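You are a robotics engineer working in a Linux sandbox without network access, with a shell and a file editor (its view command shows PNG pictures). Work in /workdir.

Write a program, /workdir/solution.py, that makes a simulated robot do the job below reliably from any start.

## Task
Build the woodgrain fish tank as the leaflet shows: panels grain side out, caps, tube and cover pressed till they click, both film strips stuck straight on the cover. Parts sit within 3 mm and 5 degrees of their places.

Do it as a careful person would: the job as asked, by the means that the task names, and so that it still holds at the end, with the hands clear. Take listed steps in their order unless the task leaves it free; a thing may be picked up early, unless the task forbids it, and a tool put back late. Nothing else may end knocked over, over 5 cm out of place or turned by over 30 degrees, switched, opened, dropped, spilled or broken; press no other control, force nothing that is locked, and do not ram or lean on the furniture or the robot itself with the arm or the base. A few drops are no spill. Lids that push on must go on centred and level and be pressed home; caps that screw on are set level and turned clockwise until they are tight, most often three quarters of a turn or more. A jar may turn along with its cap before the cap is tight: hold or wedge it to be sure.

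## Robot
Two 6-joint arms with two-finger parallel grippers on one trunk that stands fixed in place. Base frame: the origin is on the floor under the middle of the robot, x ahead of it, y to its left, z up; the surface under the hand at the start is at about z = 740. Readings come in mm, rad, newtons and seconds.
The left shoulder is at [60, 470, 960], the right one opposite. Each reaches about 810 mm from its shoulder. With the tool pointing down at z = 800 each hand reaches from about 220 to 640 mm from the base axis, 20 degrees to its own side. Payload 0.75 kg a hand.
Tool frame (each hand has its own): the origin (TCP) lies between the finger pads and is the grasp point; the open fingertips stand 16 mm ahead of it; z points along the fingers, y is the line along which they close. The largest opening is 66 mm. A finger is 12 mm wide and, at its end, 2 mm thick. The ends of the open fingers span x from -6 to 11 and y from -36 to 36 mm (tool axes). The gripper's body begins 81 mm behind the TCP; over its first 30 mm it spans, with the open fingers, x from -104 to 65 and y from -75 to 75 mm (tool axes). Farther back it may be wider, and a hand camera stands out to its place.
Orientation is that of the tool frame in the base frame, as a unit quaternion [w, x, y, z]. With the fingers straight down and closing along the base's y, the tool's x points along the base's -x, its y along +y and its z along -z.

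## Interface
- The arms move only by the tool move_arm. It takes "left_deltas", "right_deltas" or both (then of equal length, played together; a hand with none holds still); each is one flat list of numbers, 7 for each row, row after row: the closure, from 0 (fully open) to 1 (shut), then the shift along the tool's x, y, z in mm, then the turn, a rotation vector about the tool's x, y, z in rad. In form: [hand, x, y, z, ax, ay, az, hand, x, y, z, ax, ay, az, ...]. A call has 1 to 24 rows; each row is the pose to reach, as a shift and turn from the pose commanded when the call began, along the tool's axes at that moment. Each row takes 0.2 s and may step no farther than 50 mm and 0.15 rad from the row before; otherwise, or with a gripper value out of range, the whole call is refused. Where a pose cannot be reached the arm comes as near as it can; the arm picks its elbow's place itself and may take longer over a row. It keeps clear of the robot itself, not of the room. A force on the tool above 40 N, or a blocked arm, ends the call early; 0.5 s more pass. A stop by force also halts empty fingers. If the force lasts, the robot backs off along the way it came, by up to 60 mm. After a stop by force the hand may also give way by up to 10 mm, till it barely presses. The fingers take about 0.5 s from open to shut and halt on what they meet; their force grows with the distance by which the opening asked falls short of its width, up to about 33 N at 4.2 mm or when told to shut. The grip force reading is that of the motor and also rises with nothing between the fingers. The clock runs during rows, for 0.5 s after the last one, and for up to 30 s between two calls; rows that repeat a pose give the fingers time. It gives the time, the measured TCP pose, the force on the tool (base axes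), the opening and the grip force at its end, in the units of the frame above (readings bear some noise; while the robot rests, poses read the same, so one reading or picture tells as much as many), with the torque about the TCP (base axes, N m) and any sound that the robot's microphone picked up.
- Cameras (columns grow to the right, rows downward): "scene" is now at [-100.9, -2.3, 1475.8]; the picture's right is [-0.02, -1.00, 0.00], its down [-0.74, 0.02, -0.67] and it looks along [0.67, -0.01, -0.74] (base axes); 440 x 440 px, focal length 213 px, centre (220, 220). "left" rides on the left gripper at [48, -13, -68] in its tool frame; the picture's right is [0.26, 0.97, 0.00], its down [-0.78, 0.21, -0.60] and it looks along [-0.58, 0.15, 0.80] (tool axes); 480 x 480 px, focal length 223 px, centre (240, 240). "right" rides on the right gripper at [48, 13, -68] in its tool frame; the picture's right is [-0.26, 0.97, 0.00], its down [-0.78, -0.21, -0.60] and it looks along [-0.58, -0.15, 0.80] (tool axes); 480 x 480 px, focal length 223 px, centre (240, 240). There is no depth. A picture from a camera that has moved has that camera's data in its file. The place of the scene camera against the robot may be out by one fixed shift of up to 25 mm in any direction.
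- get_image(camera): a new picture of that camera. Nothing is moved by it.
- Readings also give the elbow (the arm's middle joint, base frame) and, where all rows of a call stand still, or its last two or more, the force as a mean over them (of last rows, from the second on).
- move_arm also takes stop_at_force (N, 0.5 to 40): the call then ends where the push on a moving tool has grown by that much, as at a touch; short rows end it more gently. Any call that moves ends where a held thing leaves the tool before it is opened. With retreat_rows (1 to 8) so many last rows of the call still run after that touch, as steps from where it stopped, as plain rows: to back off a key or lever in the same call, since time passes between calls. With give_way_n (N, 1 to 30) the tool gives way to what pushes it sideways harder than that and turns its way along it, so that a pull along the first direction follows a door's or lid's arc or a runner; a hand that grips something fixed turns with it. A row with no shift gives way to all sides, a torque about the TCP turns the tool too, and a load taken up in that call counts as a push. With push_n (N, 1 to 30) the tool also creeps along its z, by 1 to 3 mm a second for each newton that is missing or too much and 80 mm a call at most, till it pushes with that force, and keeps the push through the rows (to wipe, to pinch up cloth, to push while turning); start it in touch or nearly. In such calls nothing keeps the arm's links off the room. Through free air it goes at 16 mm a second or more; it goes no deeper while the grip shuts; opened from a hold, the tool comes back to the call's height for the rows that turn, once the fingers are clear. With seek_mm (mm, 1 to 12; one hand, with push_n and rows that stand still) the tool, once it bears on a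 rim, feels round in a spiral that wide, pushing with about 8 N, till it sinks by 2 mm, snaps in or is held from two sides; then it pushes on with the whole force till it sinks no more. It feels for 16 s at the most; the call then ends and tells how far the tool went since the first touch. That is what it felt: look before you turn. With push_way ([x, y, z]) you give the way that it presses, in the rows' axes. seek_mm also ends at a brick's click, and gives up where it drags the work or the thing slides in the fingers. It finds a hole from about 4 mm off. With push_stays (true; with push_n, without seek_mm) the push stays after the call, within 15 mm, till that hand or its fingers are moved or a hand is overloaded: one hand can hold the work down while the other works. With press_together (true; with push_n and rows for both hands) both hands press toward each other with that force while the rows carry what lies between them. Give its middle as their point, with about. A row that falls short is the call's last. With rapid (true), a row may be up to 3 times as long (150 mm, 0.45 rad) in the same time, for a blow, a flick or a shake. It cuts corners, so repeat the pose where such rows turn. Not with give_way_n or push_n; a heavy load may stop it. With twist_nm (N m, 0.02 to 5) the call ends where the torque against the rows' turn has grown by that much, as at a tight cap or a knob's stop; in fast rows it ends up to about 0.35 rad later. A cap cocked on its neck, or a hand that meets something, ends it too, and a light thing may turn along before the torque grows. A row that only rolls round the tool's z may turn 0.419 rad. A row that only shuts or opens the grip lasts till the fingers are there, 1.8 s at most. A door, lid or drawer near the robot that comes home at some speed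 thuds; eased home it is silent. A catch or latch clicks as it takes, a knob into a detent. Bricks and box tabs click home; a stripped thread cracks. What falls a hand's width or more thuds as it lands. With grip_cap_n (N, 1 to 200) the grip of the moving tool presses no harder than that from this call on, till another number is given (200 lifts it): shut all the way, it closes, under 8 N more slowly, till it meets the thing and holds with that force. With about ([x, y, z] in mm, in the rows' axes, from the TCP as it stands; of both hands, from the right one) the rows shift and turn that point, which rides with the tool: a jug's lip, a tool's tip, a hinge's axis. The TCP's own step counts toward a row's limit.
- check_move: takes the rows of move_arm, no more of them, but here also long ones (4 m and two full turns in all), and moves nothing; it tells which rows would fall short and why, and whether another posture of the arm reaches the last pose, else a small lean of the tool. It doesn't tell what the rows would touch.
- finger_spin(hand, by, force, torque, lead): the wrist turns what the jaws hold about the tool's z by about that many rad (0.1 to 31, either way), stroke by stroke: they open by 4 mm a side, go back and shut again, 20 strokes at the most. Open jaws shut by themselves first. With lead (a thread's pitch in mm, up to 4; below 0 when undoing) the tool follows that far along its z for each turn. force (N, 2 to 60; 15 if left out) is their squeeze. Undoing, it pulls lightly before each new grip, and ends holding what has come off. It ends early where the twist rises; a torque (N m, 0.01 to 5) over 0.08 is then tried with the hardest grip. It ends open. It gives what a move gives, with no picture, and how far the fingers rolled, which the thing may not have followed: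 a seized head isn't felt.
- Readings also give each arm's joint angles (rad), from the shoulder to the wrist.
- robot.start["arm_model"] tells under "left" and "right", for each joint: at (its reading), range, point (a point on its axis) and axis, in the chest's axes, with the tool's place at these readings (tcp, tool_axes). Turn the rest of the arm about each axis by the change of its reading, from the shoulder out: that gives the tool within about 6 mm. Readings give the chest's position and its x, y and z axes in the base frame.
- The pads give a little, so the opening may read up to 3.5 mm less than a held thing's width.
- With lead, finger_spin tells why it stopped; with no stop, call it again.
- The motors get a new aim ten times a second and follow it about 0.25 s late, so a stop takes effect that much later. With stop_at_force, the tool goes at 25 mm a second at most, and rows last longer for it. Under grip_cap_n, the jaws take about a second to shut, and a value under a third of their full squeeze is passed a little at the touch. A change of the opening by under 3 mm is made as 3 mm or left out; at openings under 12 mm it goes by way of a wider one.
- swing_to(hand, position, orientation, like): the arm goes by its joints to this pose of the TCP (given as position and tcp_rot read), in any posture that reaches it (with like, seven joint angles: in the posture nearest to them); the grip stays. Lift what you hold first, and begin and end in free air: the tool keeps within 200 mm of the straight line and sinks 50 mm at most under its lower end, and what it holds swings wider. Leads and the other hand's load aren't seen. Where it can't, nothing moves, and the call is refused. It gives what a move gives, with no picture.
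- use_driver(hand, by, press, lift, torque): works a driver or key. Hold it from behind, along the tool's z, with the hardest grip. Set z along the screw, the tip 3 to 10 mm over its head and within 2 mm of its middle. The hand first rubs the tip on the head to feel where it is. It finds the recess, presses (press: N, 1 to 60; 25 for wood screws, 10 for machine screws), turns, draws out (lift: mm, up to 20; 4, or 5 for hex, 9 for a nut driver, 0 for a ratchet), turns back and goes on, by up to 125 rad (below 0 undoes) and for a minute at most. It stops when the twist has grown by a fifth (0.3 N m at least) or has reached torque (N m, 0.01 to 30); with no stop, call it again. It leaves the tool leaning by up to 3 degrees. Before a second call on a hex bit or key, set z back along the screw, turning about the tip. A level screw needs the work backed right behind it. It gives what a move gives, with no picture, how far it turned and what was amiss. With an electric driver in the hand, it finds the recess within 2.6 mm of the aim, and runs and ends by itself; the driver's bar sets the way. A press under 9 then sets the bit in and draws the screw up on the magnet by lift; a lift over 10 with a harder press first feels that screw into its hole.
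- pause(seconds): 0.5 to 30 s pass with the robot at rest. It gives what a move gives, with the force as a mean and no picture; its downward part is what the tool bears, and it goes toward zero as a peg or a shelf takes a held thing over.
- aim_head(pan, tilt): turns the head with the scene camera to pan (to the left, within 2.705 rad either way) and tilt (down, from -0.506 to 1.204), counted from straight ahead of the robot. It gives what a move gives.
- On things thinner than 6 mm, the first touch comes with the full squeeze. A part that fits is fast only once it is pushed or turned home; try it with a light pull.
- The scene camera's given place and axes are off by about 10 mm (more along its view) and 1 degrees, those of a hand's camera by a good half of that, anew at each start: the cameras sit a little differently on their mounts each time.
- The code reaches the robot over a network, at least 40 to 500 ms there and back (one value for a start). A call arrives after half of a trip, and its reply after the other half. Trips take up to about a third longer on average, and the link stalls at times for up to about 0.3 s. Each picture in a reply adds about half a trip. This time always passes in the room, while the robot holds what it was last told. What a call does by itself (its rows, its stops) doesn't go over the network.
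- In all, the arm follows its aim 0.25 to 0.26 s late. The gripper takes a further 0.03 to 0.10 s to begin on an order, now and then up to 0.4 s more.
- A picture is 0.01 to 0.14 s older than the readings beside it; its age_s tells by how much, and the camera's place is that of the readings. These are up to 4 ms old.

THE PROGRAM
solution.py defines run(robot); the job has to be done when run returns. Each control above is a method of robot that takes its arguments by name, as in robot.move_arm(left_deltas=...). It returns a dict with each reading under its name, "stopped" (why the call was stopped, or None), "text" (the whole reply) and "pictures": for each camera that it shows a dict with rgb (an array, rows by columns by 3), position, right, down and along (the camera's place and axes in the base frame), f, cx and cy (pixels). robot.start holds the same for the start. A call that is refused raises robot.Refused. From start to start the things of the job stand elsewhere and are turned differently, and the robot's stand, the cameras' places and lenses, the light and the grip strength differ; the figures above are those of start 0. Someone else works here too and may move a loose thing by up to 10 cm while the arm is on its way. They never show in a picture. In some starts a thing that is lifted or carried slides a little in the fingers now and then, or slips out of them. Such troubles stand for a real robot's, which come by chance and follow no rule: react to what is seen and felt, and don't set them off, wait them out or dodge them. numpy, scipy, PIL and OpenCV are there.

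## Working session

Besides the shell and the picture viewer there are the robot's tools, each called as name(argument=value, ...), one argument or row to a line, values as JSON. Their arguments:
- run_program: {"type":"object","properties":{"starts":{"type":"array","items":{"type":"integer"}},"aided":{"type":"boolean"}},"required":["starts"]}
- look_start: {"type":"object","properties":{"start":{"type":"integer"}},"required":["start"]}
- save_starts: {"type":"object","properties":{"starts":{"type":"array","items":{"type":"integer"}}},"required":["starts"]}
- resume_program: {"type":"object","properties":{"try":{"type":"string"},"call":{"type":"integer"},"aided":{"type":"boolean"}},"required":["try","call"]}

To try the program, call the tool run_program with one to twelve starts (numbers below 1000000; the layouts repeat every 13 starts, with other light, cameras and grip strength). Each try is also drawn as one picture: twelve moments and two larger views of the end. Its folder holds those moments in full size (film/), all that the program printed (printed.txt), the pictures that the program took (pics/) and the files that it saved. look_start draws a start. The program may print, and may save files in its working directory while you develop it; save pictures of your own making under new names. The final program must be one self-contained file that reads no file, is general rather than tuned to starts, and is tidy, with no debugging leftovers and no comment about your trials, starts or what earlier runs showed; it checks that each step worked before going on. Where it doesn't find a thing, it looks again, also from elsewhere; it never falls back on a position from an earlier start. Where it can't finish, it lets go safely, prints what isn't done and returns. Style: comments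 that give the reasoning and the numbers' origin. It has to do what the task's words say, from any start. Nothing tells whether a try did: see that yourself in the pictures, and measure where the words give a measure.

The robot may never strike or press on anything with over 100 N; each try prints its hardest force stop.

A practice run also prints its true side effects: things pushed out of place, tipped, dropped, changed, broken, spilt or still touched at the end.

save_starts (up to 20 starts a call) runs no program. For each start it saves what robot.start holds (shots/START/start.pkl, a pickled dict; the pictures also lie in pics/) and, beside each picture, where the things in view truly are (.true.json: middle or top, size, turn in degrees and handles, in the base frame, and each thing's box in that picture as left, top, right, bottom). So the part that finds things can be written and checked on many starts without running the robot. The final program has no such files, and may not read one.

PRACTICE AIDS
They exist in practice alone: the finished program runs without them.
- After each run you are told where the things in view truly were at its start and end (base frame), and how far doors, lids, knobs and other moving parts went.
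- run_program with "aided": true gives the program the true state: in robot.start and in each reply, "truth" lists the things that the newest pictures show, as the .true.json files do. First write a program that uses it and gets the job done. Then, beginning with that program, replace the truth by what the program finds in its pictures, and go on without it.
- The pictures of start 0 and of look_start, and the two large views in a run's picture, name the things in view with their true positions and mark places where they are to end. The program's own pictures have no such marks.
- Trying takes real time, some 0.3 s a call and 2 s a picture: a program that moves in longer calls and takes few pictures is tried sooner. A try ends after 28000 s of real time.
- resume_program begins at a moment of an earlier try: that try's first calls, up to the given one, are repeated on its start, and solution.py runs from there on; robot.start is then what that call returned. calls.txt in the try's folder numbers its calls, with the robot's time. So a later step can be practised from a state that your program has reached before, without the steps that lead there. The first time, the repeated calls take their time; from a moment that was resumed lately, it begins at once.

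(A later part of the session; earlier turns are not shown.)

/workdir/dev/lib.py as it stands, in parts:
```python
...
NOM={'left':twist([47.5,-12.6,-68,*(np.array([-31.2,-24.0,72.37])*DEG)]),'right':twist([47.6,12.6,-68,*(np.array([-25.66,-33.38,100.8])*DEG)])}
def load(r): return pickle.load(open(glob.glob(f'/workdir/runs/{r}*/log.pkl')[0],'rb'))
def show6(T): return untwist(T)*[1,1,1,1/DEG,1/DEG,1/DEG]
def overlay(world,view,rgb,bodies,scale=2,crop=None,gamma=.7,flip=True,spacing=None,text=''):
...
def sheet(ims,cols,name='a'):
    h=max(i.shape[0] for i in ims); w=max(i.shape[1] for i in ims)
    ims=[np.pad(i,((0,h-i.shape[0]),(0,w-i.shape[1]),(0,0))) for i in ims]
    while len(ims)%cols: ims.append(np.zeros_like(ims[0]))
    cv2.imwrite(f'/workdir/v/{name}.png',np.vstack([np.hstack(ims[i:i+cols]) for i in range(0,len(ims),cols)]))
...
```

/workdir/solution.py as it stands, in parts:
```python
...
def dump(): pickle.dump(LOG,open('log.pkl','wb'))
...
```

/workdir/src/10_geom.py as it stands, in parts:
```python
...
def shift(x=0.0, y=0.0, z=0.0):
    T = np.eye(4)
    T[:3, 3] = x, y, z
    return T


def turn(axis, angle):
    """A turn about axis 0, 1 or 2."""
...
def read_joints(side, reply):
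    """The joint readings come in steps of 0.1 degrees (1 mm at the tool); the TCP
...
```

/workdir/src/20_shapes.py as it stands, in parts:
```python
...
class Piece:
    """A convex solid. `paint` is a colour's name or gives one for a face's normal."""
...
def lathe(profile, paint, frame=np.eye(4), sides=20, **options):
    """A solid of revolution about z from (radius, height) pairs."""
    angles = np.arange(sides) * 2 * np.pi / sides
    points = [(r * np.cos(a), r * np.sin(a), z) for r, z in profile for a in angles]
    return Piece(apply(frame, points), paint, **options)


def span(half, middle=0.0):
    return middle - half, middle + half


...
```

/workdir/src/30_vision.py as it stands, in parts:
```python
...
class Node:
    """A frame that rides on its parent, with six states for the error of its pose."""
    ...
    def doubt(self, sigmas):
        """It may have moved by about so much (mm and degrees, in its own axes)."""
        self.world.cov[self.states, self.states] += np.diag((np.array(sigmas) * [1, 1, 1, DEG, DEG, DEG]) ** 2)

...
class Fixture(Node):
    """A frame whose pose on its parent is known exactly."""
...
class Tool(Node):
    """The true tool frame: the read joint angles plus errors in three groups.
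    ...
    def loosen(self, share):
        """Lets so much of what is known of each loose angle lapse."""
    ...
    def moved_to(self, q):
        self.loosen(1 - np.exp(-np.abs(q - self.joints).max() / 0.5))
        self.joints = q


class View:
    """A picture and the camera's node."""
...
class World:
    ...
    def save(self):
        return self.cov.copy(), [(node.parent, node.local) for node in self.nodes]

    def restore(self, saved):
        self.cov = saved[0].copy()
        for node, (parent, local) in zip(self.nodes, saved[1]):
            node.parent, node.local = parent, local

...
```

View /workdir/v/a.png

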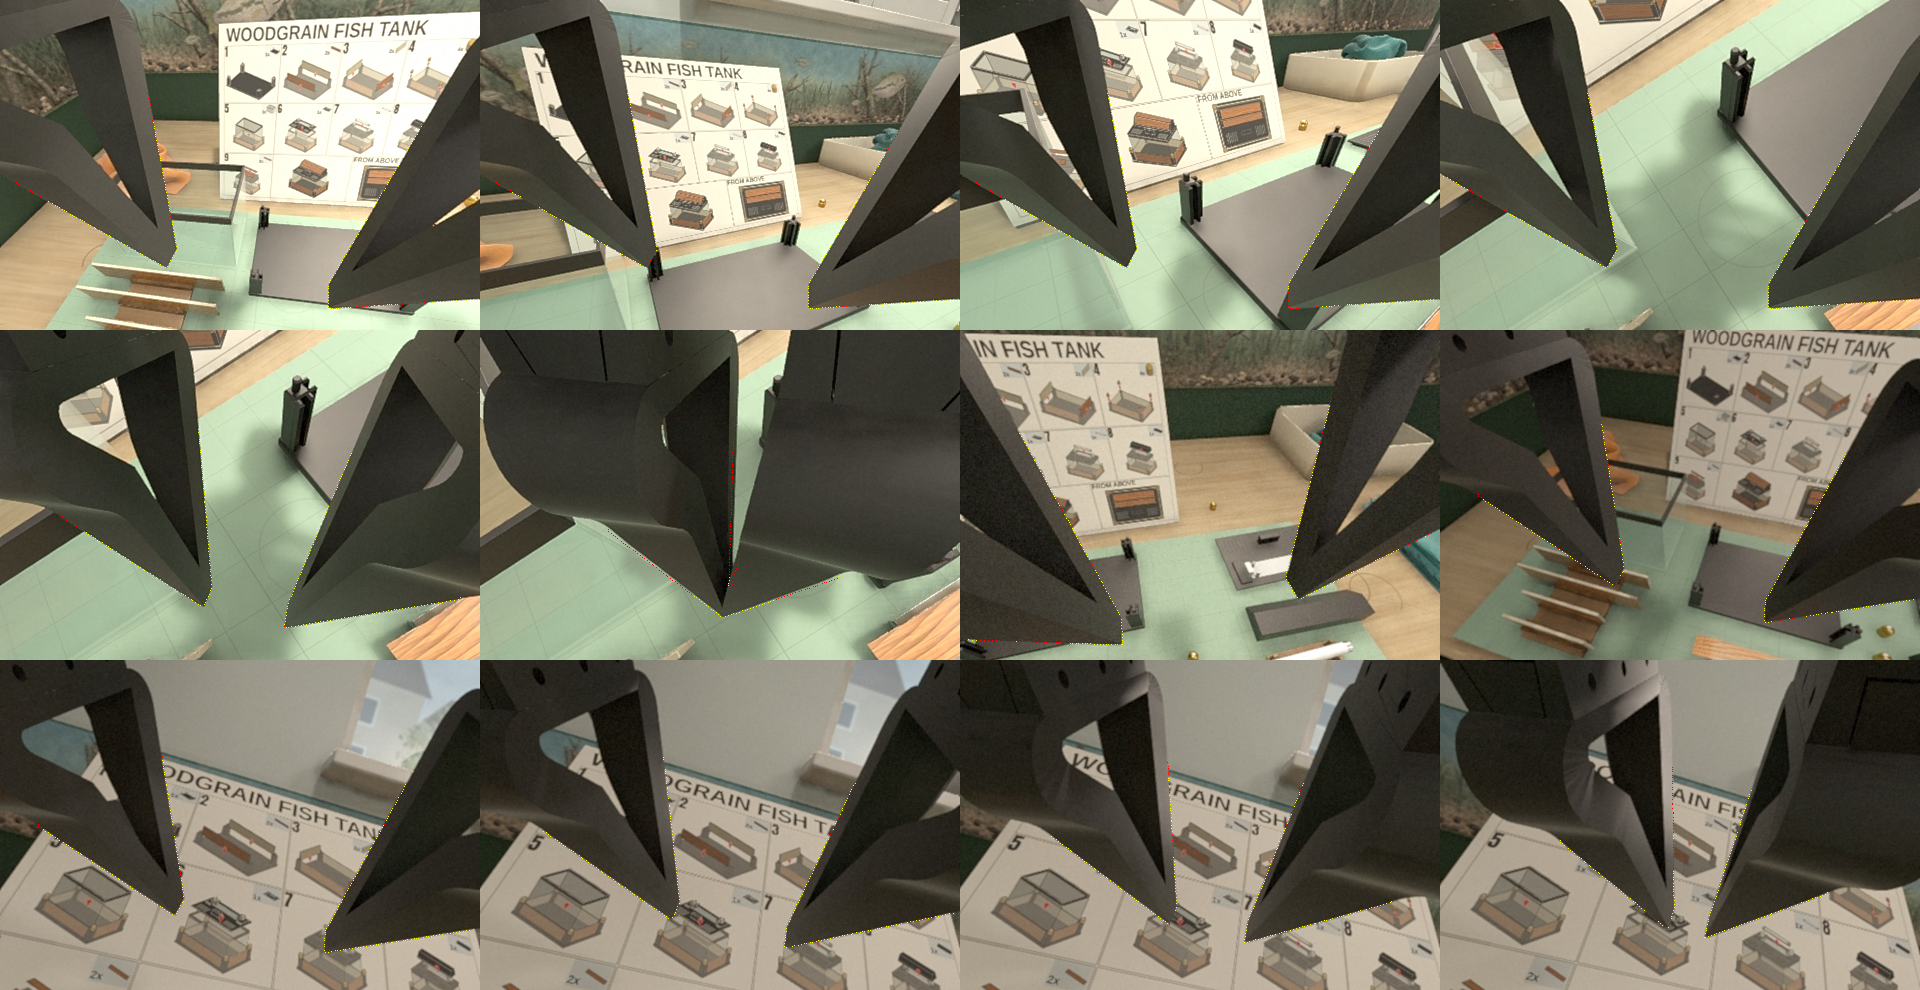

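```bash
cd /workdir
cat > src/25_parts.py <<'E'
# A part's frame: the origin under its middle, x away from the robot and y to the
# left when it stands as in the leaflet. Outer sizes are the parts' own; details
# were measured in close pictures.
D = dict(base=6., post=48., px0=59., px1=73., py0=99., py1=113., wall=4., slot=6., pegr=3.8, pegx=67.5, pegy=107.5,
         pb=1., rim=8., rimt=3., rimo=0., plate0=6., plate1=9., finx=-36., fint=5., finl=20., finz=27., lampx=28., reflw=15., refll=65.,
         blocky0=70., blocky1=78., blockw=12., blockz=31., clipy=58., clipw=11., clipz=25., padw=25., pady0=68., pady1=92., padz=13.,
         ctop=-2., clow=10., cb=.5, capr=8., capz=11., capd=7.6, tuber=8., tubee=7., tubel=60., hb=.7, droop=2.5)


def finger_shape(sign):
    """A finger, from its gripping face; the root only masks the picture."""
    blade = [(x, y, 13.5) for x in (-0.4, 9.9) for y in (0.1, 0.4)]
    blade += [(-22, 5.9, -48.1), (-22, 25, -48.1), (19.5, 6.2, -36.1), (19.5, 23.3, -36.1)]
    root = [(x, y, z) for x, z in ((19, -34), (26, -42), (28, -50), (25, -58), (-23, -45), (-25, -90), (18, -90))
            for y in (4.5, 24.5 if z > -40 else 29)]
    return [Piece(np.array(blade) * [1, sign, 1], "shade"),
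            Piece(np.array(root) * [1, sign, 1], "unknown", edges=False)]


def board_shape():
    return [box(span(170), span(430), (-9, 0), lit("mat", "mat edge"), creases=True)]


def rack_shape():
    return [box(span(72), span(50), (0, 8), "wood", edges=False)] + [
        box(span(2.5, x + side), span(50), (8, 18), "wood", edges=False)
        for x in (-57, -19, 19, 57) for side in (-5, 5)]


def block_shape():
    return [box(span(40), span(60), (0, 23.5), "unknown", edges=False)]


def rest_shape():
    return [box(span(18), span(50), (0, 8), "wood", edges=False)] + [
        box(span(4, x), span(4, y), (8, 25), "wood", edges=False) for x in (-13, 13) for y in (-44, 44)]


def strip_shape():
    """A film strip on its block; its overhanging ends droop."""
    flat = box(span(13.5), span(66), (-0.5, 0.5), "grain")
    return [flat] + [Piece([(x, s * y, z + dz) for x in span(13.5) for y, z in ((66, 0), (88, -D['droop'])) for dz in span(0.5)],
                           "grain") for s in (-1, 1)]


def panel_shape(length):
    """The grain faces -x."""
    def paint(normal):
        return "pale" if normal[2] > 0.5 else "grain side" if normal[0] < -0.5 else "pale side"
    return [box(span(2), span(length / 2), (0, 40), paint, creases=True)]


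def plinth_shape():
    pieces = [box(span(75), span(115), (0, D['base']), BLACK, D['pb'])]
    for sx, sy in itertools.product((-1, 1), repeat=2):
        x0, x1, y0, y1, w, s = (D[k] for k in ('px0', 'px1', 'py0', 'py1', 'wall', 'slot'))
        for xs, ys in (((x0, x1), (y0, y1)), ((x0, x0 + w), (y0 - s, y1)), ((x1 - w, x1), (y0 - s, y1)),
                       ((x0 - s, x1), (y0, y0 + w)), ((x0 - s, x1), (y1 - w, y1))):
            pieces.append(box(sx * np.array(xs), sy * np.array(ys), (D['base'] - 1, D['post']), BLACK, D['pb']))
        r = D['pegr']
        pieces.append(lathe([(r, 47), (r, 55), (r - 1, 56)], BLACK, shift(sx * D['pegx'], sy * D['pegy']), 12))
    return pieces


def tank_shape():
    """Only the black rim shows reliably; the glass is there to be kept clear of."""
    pieces = []
    o, t = D['rimo'], D['rimt']
    for s in (-1, 1):
        pieces += [box((s * (60 + o), s * (60 - t)), span(100 + o), (120 - D['rim'], 120), "shade"),
                   box(span(60 + o), (s * (100 + o), s * (100 - t)), (120 - D['rim'], 120), "shade"),
                   box((s * 60, s * 57), span(100), (0, 120), "unknown", glass=True),
                   box(span(60), (s * 100, s * 97), (0, 120), "unknown", glass=True)]
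    return pieces


def hood_shape():
    x, top = D['lampx'], D['plate1']
    pieces = [box(span(62), span(102), (D['plate0'], top), BLACK, D['hb']),
              box(span(56), span(96), (0, D['plate0']), "shade", edges=False),
              box(span(D['fint'], D['finx']), span(D['finl']), (top - 1, D['finz']), BLACK, 1.0),
              box(span(D['reflw'], x), span(D['refll']), (top - 1, top + 0.3), "silver")]
    for s in (-1, 1):
        pieces += [box(span(D['padw'], x), (s * D['pady0'], s * D['pady1']), (top, D['padz']), "dark", edges=False),
                   box(span(D['blockw'], x), (s * D['blocky0'], s * D['blocky1']), (D['padz'] - 1, D['blockz']), "white", 1.0)]
        pieces += [box(span(1.5, x + k * (D['clipw'] - 1.5)), span(2.5, s * D['clipy']), (top, D['clipz']), "white") for k in (-1, 1)]
    return pieces


def cover_shape():
    outline = ((28, 0), (28, 30), (D['ctop'], 30), (-28, D['clow']), (-28, 0))
    return [Piece([(x, y, z) for x, z in outline for y in span(95)], BLACK, creases=True)]


def tube_shape():
    """The origin is in the middle of its axis."""
    return [lathe([(r, -half), (r, half)], paint, turn(0, np.pi / 2), 24)
            for r, half, paint in ((D['tuber'], D['tubel'], "white"), (D['tubee'], 68, "unknown"))]


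def cap_shape():
    r, z, d = D['capr'], D['capz'], D['capd']
    dome = [(d * np.cos(a), z + (19 - z) * np.sin(a)) for a in np.array([20, 40, 60, 80]) * DEG]
    return [lathe([(r - 0.5, 0), (r, 0.5), (r, z)] + dome, "gold")]


E
cat > dev/cal.py <<'E'
exec(open('/workdir/dev/lib.py').read())
def truepose(t):
    if 'cap' in t['name'] or 'panel' in t['name'] or 'tank' in t['name'] or 'cover' in t['name']: z=t['foot_top_z'][0]
    else: z=t['centre'][2]
    return shift(*t['centre'][:2],z)@turn(2,(t['yaw']+90)*DEG)
def build(start,truth=None):
    import json
    T=truth or json.load(open(f'/workdir/shots/{start}/pics/000_scene.true.json'))['things']
    w=World(); B={}
    tu=[t for t in T if t['name']=='lamp tube'][0]; Tt=truepose(tu); Tt[2,3]=749
    board=B['board']=Node(w,'board',None,Tt@shift(110,300),board_shape())
    for n,p,f in (('rack',(-68,280,0),rack_shape),('block',(-107.5,0,0),block_shape),('rest',(-110,-300,0),rest_shape)): B[n]=Fixture(w,n,board,shift(*p),f())
    for i,t in enumerate(T):
        n=t['name'].split()[-1]; P=truepose(t); sg=[.5,.5,.1,0,0,.4]
        if n=='panel':
            f=lambda L=t['size'][0]:panel_shape(L); P=P@shift(0,0,20)@turn(1,-5*DEG)@shift(0,0,-20); sg=[.5,.5,.3,0,1,.2]
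        elif n in('plinth','tank','hood','cover','tube','cap','strip'): f=globals()[n+'_shape']
        else: continue
        if n=='strip': P[2,3]=773.5; sg=[.3,.3,.5,0,0,.1]
        if n=='tube': sg=[.3,.3,.5,0,0,.1]
        if n=='hood' and t['tilt']: P=shift(*t['centre'])@turn(2,(t['yaw']+90)*DEG)@turn(1,t['tilt']*DEG)@shift(z=-15.5); sg=[1,1,1,1,1,1]
        b=B[n if n not in B else n+str(i)]=Node(w,n,board,inv(board.pose)@P,f()); b.doubt(sg); b.maker=f
    A={}
    for side in SIDE:
        t=Tool(w,side); c=Node(w,'cam',t,NOM[side]); c.doubt([4,4,4,.45,.45,.45])
        F=[Fixture(w,'finger',t,shift(y=33*k),finger_shape(k)) for k in (1,-1)]
        A[side]=(t,c,F)
    return w,B,A
def step(w,B,A,l):
    t,c,F=A[l['side']]; t.moved_to(read_joints(l['side'],l['read']))
    for f,k in zip(F,(1,-1)): f.local=shift(y=k*l['read'][l['side']+'_width']/2)
    return View(l['pic'],c)
if __name__=='__main__':
  Tool.LOOSE=Tool.LOOSE*3
  for start in (2,3,10):
    L=load(f'005_start{start}'); w,B,A=build(start); bodies=[b for b in B.values()]
    out=[]; ims=[]; seen={'left':0,'right':0}; t0=time.time()
    for i,l in enumerate(L):
        v=step(w,B,A,l); t,c,F=A[l['side']]
        if i<41: t.loosen(.3)
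        if i in (0,41,42,43,44,45,91,92,93,94,95): w.fit(v,F)
        before=c.pose; sv=w.save()
        s=w.fit(v,bodies); n=sum(x[1] for x in s.values()); sh=sum(x[0]*x[1] for x in s.values())/max(n,1)
        out.append((l['side'],t.joints,t.pose,c.pose,sh,n,[(nd.local) for nd in w.nodes]))
        if i in (0,50,60,70,91,100,110,120): ims.append(overlay(w,v,l['pic']['rgb'],bodies,1,spacing=2.5,text=f'{i} {sh:.2f}'))
        if sh<.4: w.restore(sv)
    print(start,time.time()-t0,np.array([o[4] for o in out]).round(1))
    for side in SIDE: print(A[side][0].local*1000,show6(inv(NOM[side])@A[side][1].local))
    pickle.dump(out,open(f'/workdir/dev/cal{start}.pkl','wb'))
    if start==2: sheet(ims,4)
E
python3 dev/cal.py
```

```text
2 18.79828381538391 [0.8 0.8 0.8 0.8 0.8 0.8 0.8 0.8 0.8 0.8 0.8 0.8 0.8 0.8 0.8 0.8 0.8 0.8 0.8 0.8 0.8 0.8 0.8 0.8 0.8 0.8 0.8 0.8 0.8 0.8 0.8 0.8 0.8 0.8 0.8 0.8 0.8 0.8 0.8 0.8 0.8 1.
 0.9 0.9 0.9 0.9 0.9 0.9 0.8 0.9 0.9 0.8 0.9 1.  1.  0.9 0.9 0.9 1.  0.9 0.9 0.9 0.9 0.9 0.9 0.9 0.8 0.9 0.8 0.9 0.9 0.9 0.9 0.9 0.9 0.9 1.  0.9 0.9 0.9 0.9 0.9 0.9 0.9
 1.  0.8 0.9 0.9 0.9 0.9 0.8 0.9 0.7 0.8 0.9 0.8 0.6 0.8 0.9 0.8 0.8 0.7 0.9 0.8 0.8 0.8 0.7 0.8 0.8 0.9 0.8 0.9 0.9 0.7 0.8 0.8 0.9 0.8 0.8 0.9 0.8 0.9 0.8 0.8 0.8 0.8
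 0.9 0.9 0.7 0.8 0.8 0.8 0.7 0.8 0.8 0.9 0.7 0.8 0.7 0.6 0.9]
[ -7.83   1.    12.41  16.11  -5.03  50.23   4.51 -10.21  -9.73  -1.34  -0.72   2.02  -3.65  -2.49   9.93  -3.03] [-0.2  -1.38  5.16  0.54  0.25 -0.26]
[ -9.38  12.5   -1.54   5.74  21.42  38.98   4.56 -14.   -16.86 -10.6    2.13  -6.76   5.68  -1.85  -1.29   3.09] [ 5.05  2.53 -3.23  0.38  0.2   0.66]
3 18.355233669281006 [0.8 0.8 0.8 0.8 0.8 0.8 0.7 0.7 0.7 0.7 0.7 0.7 0.7 0.7 0.7 0.7 0.8 0.8 0.8 0.9 0.9 0.8 0.8 0.8 0.8 0.8 0.8 0.8 0.8 0.7 0.7 0.7 0.7 0.8 0.8 0.8 0.8 0.8 0.8 0.8 0.9 0.9
 0.9 0.9 0.9 0.9 0.9 0.9 0.9 0.9 0.9 0.8 0.9 0.9 1.  0.9 0.9 0.9 1.  0.9 0.9 0.9 0.9 0.8 0.9 0.9 0.7 0.9 0.9 0.9 0.9 0.9 0.9 0.8 0.9 0.8 1.  0.9 0.9 0.9 0.9 0.9 0.9 0.9
 0.9 0.8 0.9 0.9 0.8 0.9 0.8 0.9 0.9 0.8 0.9 0.9 0.7 0.9 0.8 0.6 0.9 0.9 0.8 0.8 1.  0.9 0.7 0.8 0.8 0.8 0.8 0.9 0.9 0.8 0.9 0.9 0.9 0.8 0.9 0.9 0.9 0.8 0.8 0.9 0.9 0.9
 0.8 0.8 0.8 0.8 0.8 0.8 0.8 0.7 0.8 0.8 0.8 1.  0.8 0.7 0.8]
[  2.74  17.15 -10.24 -18.48  23.17 -24.39   5.1  -16.45   5.39   0.82  -7.5   -2.39  -4.59   6.92  -0.48 -16.01] [ 4.22 -0.47 -8.34  0.64  0.01 -0.03]
[ -3.24  -6.58  23.4   27.18 -33.68 -39.22  -5.03  -4.6   -1.74   7.78   1.79  -1.62   7.11  -1.4   -2.36   1.85] [ 2.17 -5.26 -9.   -0.22  0.13  0.24]
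10 18.879905939102173 [0.7 0.7 0.7 0.7 0.8 0.7 0.7 0.7 0.8 0.8 0.7 0.7 0.7 0.7 0.7 0.7 0.7 0.7 0.7 0.7 0.7 0.7 0.7 0.7 0.7 0.7 0.7 0.7 0.7 0.7 0.7 0.7 0.7 0.7 0.7 0.7 0.7 0.7 0.7 0.7 0.7 0.9
 0.9 0.8 0.9 0.9 0.9 0.9 0.9 0.9 0.9 0.8 0.9 0.9 0.9 0.9 0.9 0.9 0.9 0.9 0.9 0.9 0.9 0.8 0.9 0.9 0.7 0.9 0.8 0.9 0.9 0.9 0.9 0.9 0.8 0.8 0.9 0.9 0.9 0.9 0.9 0.9 0.9 0.8
 0.9 0.8 0.8 0.9 0.9 0.8 0.7 0.8 0.8 0.9 0.8 0.9 0.6 0.8 0.9 0.7 0.8 0.7 0.9 0.8 0.9 0.8 0.7 0.8 0.8 0.9 0.8 0.9 0.9 0.7 0.8 0.8 0.9 0.8 0.9 0.9 0.8 0.9 0.8 0.8 0.8 0.9
 0.9 0.9 0.8 0.8 0.9 0.8 0.7 0.9 0.9 0.9 0.8 0.8 0.8 0.6 0.9]
[ -4.68 -23.66 -17.24  30.97   8.07  50.39   7.87  18.99   0.41  -1.12   9.32  -4.09   9.87   4.07  -3.55   2.37] [ 8.34 -4.84  1.31 -0.36 -0.47  0.87]
[-32.76  -3.21  32.05  79.33  -8.31  30.68  -4.07 -17.22 -22.29   5.66   2.71  -1.69   1.97  -5.08   1.65   2.72] [2.79 1.1  0.36 0.3  0.14 0.45]
```

View /workdir/v/a.png

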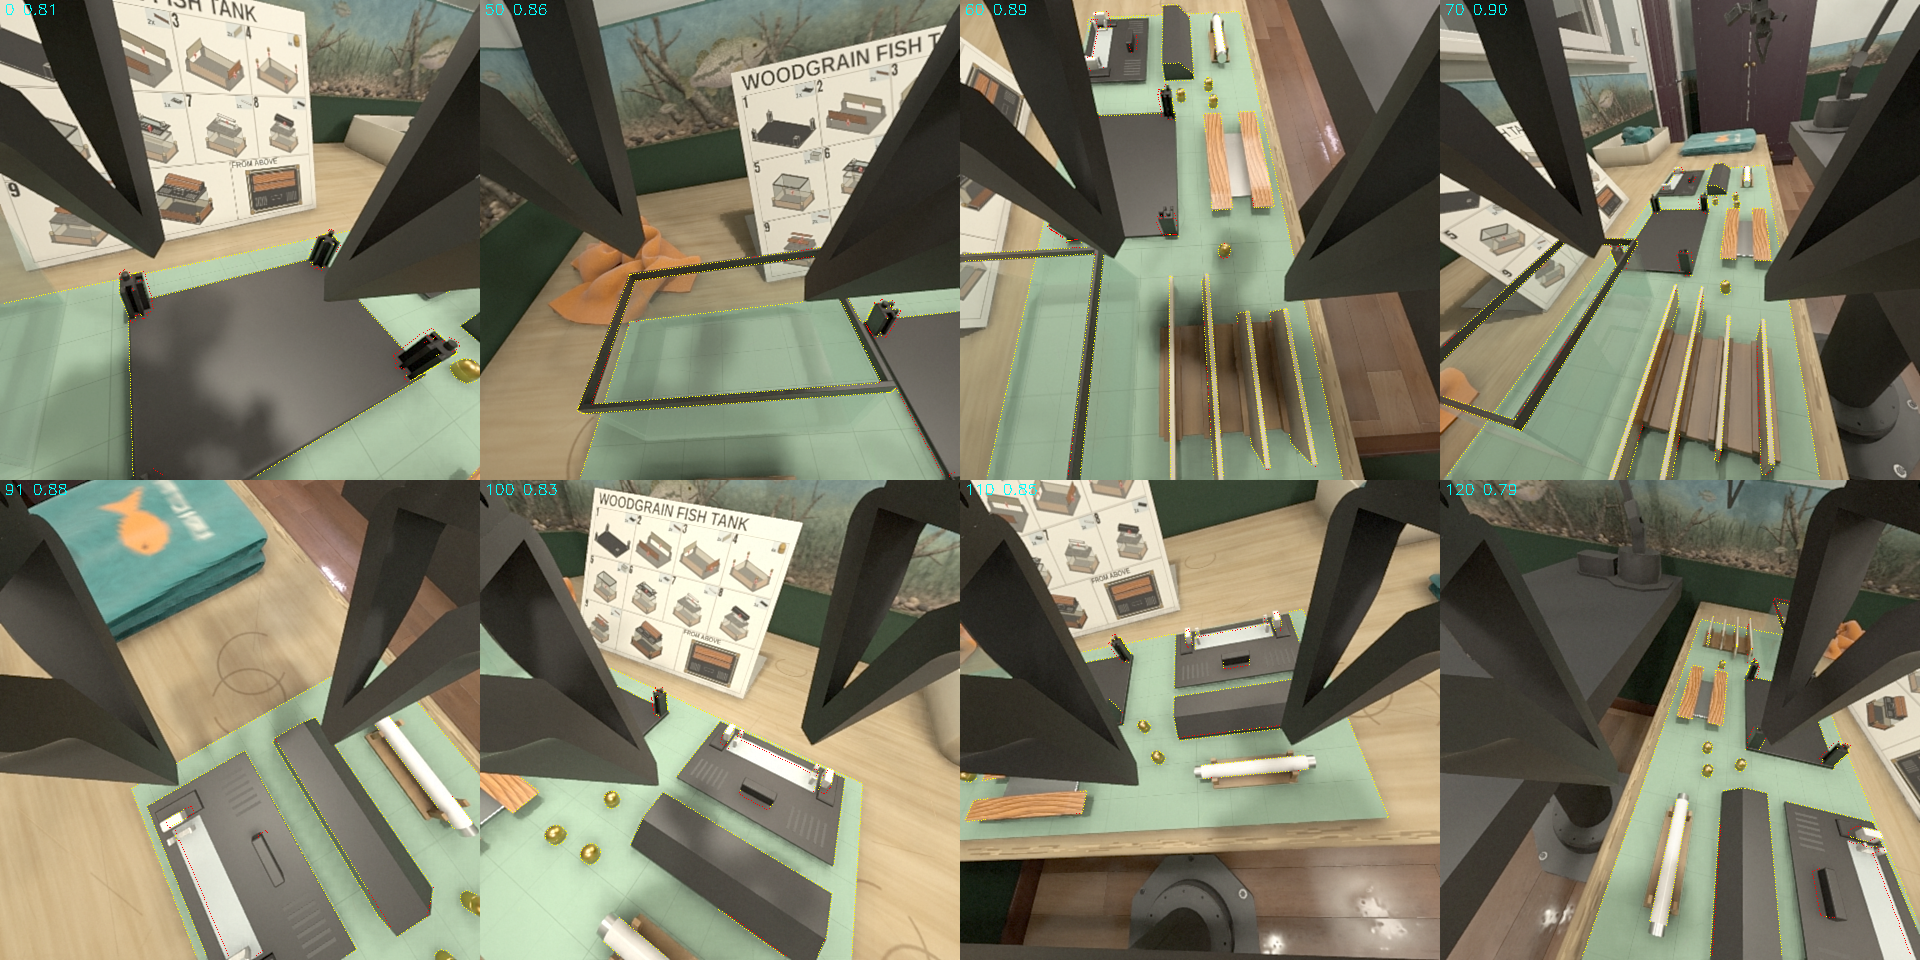

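```bash
cd /workdir && ls -la . src dev runs && wc -l src/* dev/*.py
```

```text
.:
total 56
drwxr-xr-x  9 agent agent 4096 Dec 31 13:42 .
drwxr-xr-x 22 root  root  4096 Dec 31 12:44 ..
drwxr-xr-x  2 agent agent 4096 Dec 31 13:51 dev
drwxr-xr-x  2 agent agent 4096 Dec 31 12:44 pics
drwxr-xr-x 12 agent agent 4096 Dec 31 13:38 runs
drwxr-xr-x 35 agent agent 4096 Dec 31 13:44 shots
-rw-r--r--  1 agent agent 4418 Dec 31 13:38 solution.py
drwxr-xr-x  2 agent agent 4096 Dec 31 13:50 src
drwxr-xr-x  3 agent agent 4096 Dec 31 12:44 start0
-rw-r--r--  1 agent agent 1241 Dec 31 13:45 t.py
-rw-r--r--  1 agent agent  741 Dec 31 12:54 tr.py
drwxr-xr-x  2 agent agent 4096 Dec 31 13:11 v

dev:
total 1700
drwxr-xr-x 2 agent agent   4096 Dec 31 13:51 .
drwxr-xr-x 9 agent agent   4096 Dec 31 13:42 ..
-rw-r--r-- 1 agent agent    673 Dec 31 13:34 an.py
-rw-r--r-- 1 agent agent   3787 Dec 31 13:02 base0.py
-rw-r--r-- 1 agent agent   3635 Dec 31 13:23 base1.py
-rw-r--r-- 1 agent agent   2911 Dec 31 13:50 cal.py
-rw-r--r-- 1 agent agent 561398 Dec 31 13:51 cal10.pkl
-rw-r--r-- 1 agent agent 561398 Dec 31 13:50 cal2.pkl
-rw-r--r-- 1 agent agent 561398 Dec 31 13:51 cal3.pkl
-rw-r--r-- 1 agent agent   2310 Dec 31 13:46 fingers.py
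-rw-r--r-- 1 agent agent   3253 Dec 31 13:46 lib.py
-rwxr-xr-x 1 agent agent    742 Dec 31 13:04 lm.py
-rwxr-xr-x 1 agent agent    676 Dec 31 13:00 mont.py
-rwxr-xr-x 1 agent agent    793 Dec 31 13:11 zm.py

runs:
total 48
drwxr-xr-x 12 agent agent 4096 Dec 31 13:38 .
drwxr-xr-x  9 agent agent 4096 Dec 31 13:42 ..
drwxr-xr-x  3 agent agent 4096 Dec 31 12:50 002_start1
drwxr-xr-x  4 agent agent 4096 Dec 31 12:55 003_start0
drwxr-xr-x  4 agent agent 4096 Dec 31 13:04 004_start0
drwxr-xr-x  4 agent agent 4096 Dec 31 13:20 005_start10
drwxr-xr-x  4 agent agent 4096 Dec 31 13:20 005_start2
drwxr-xr-x  4 agent agent 4096 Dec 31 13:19 005_start3
drwxr-xr-x  4 agent agent 4096 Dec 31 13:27 006_start3
drwxr-xr-x  4 agent agent 4096 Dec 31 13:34 007_start3
drwxr-xr-x  4 agent agent 4096 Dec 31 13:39 008_start10
drwxr-xr-x  4 agent agent 4096 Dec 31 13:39 008_start2

src:
total 44
drwxr-xr-x 2 agent agent  4096 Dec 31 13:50 .
drwxr-xr-x 9 agent agent  4096 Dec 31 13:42 ..
-rw-r--r-- 1 agent agent  4887 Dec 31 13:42 10_geom.py
-rw-r--r-- 1 agent agent  2696 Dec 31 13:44 20_shapes.py
-rw-r--r-- 1 agent agent  5209 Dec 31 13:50 25_parts.py
-rw-r--r-- 1 agent agent 15919 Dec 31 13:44 30_vision.py
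  144 src/10_geom.py
   60 src/20_shapes.py
  106 src/25_parts.py
  342 src/30_vision.py
   16 dev/an.py
   78 dev/base0.py
   78 dev/base1.py
   50 dev/cal.py
   39 dev/fingers.py
   53 dev/lib.py
   14 dev/lm.py
   14 dev/mont.py
   16 dev/zm.py
 1010 total
```

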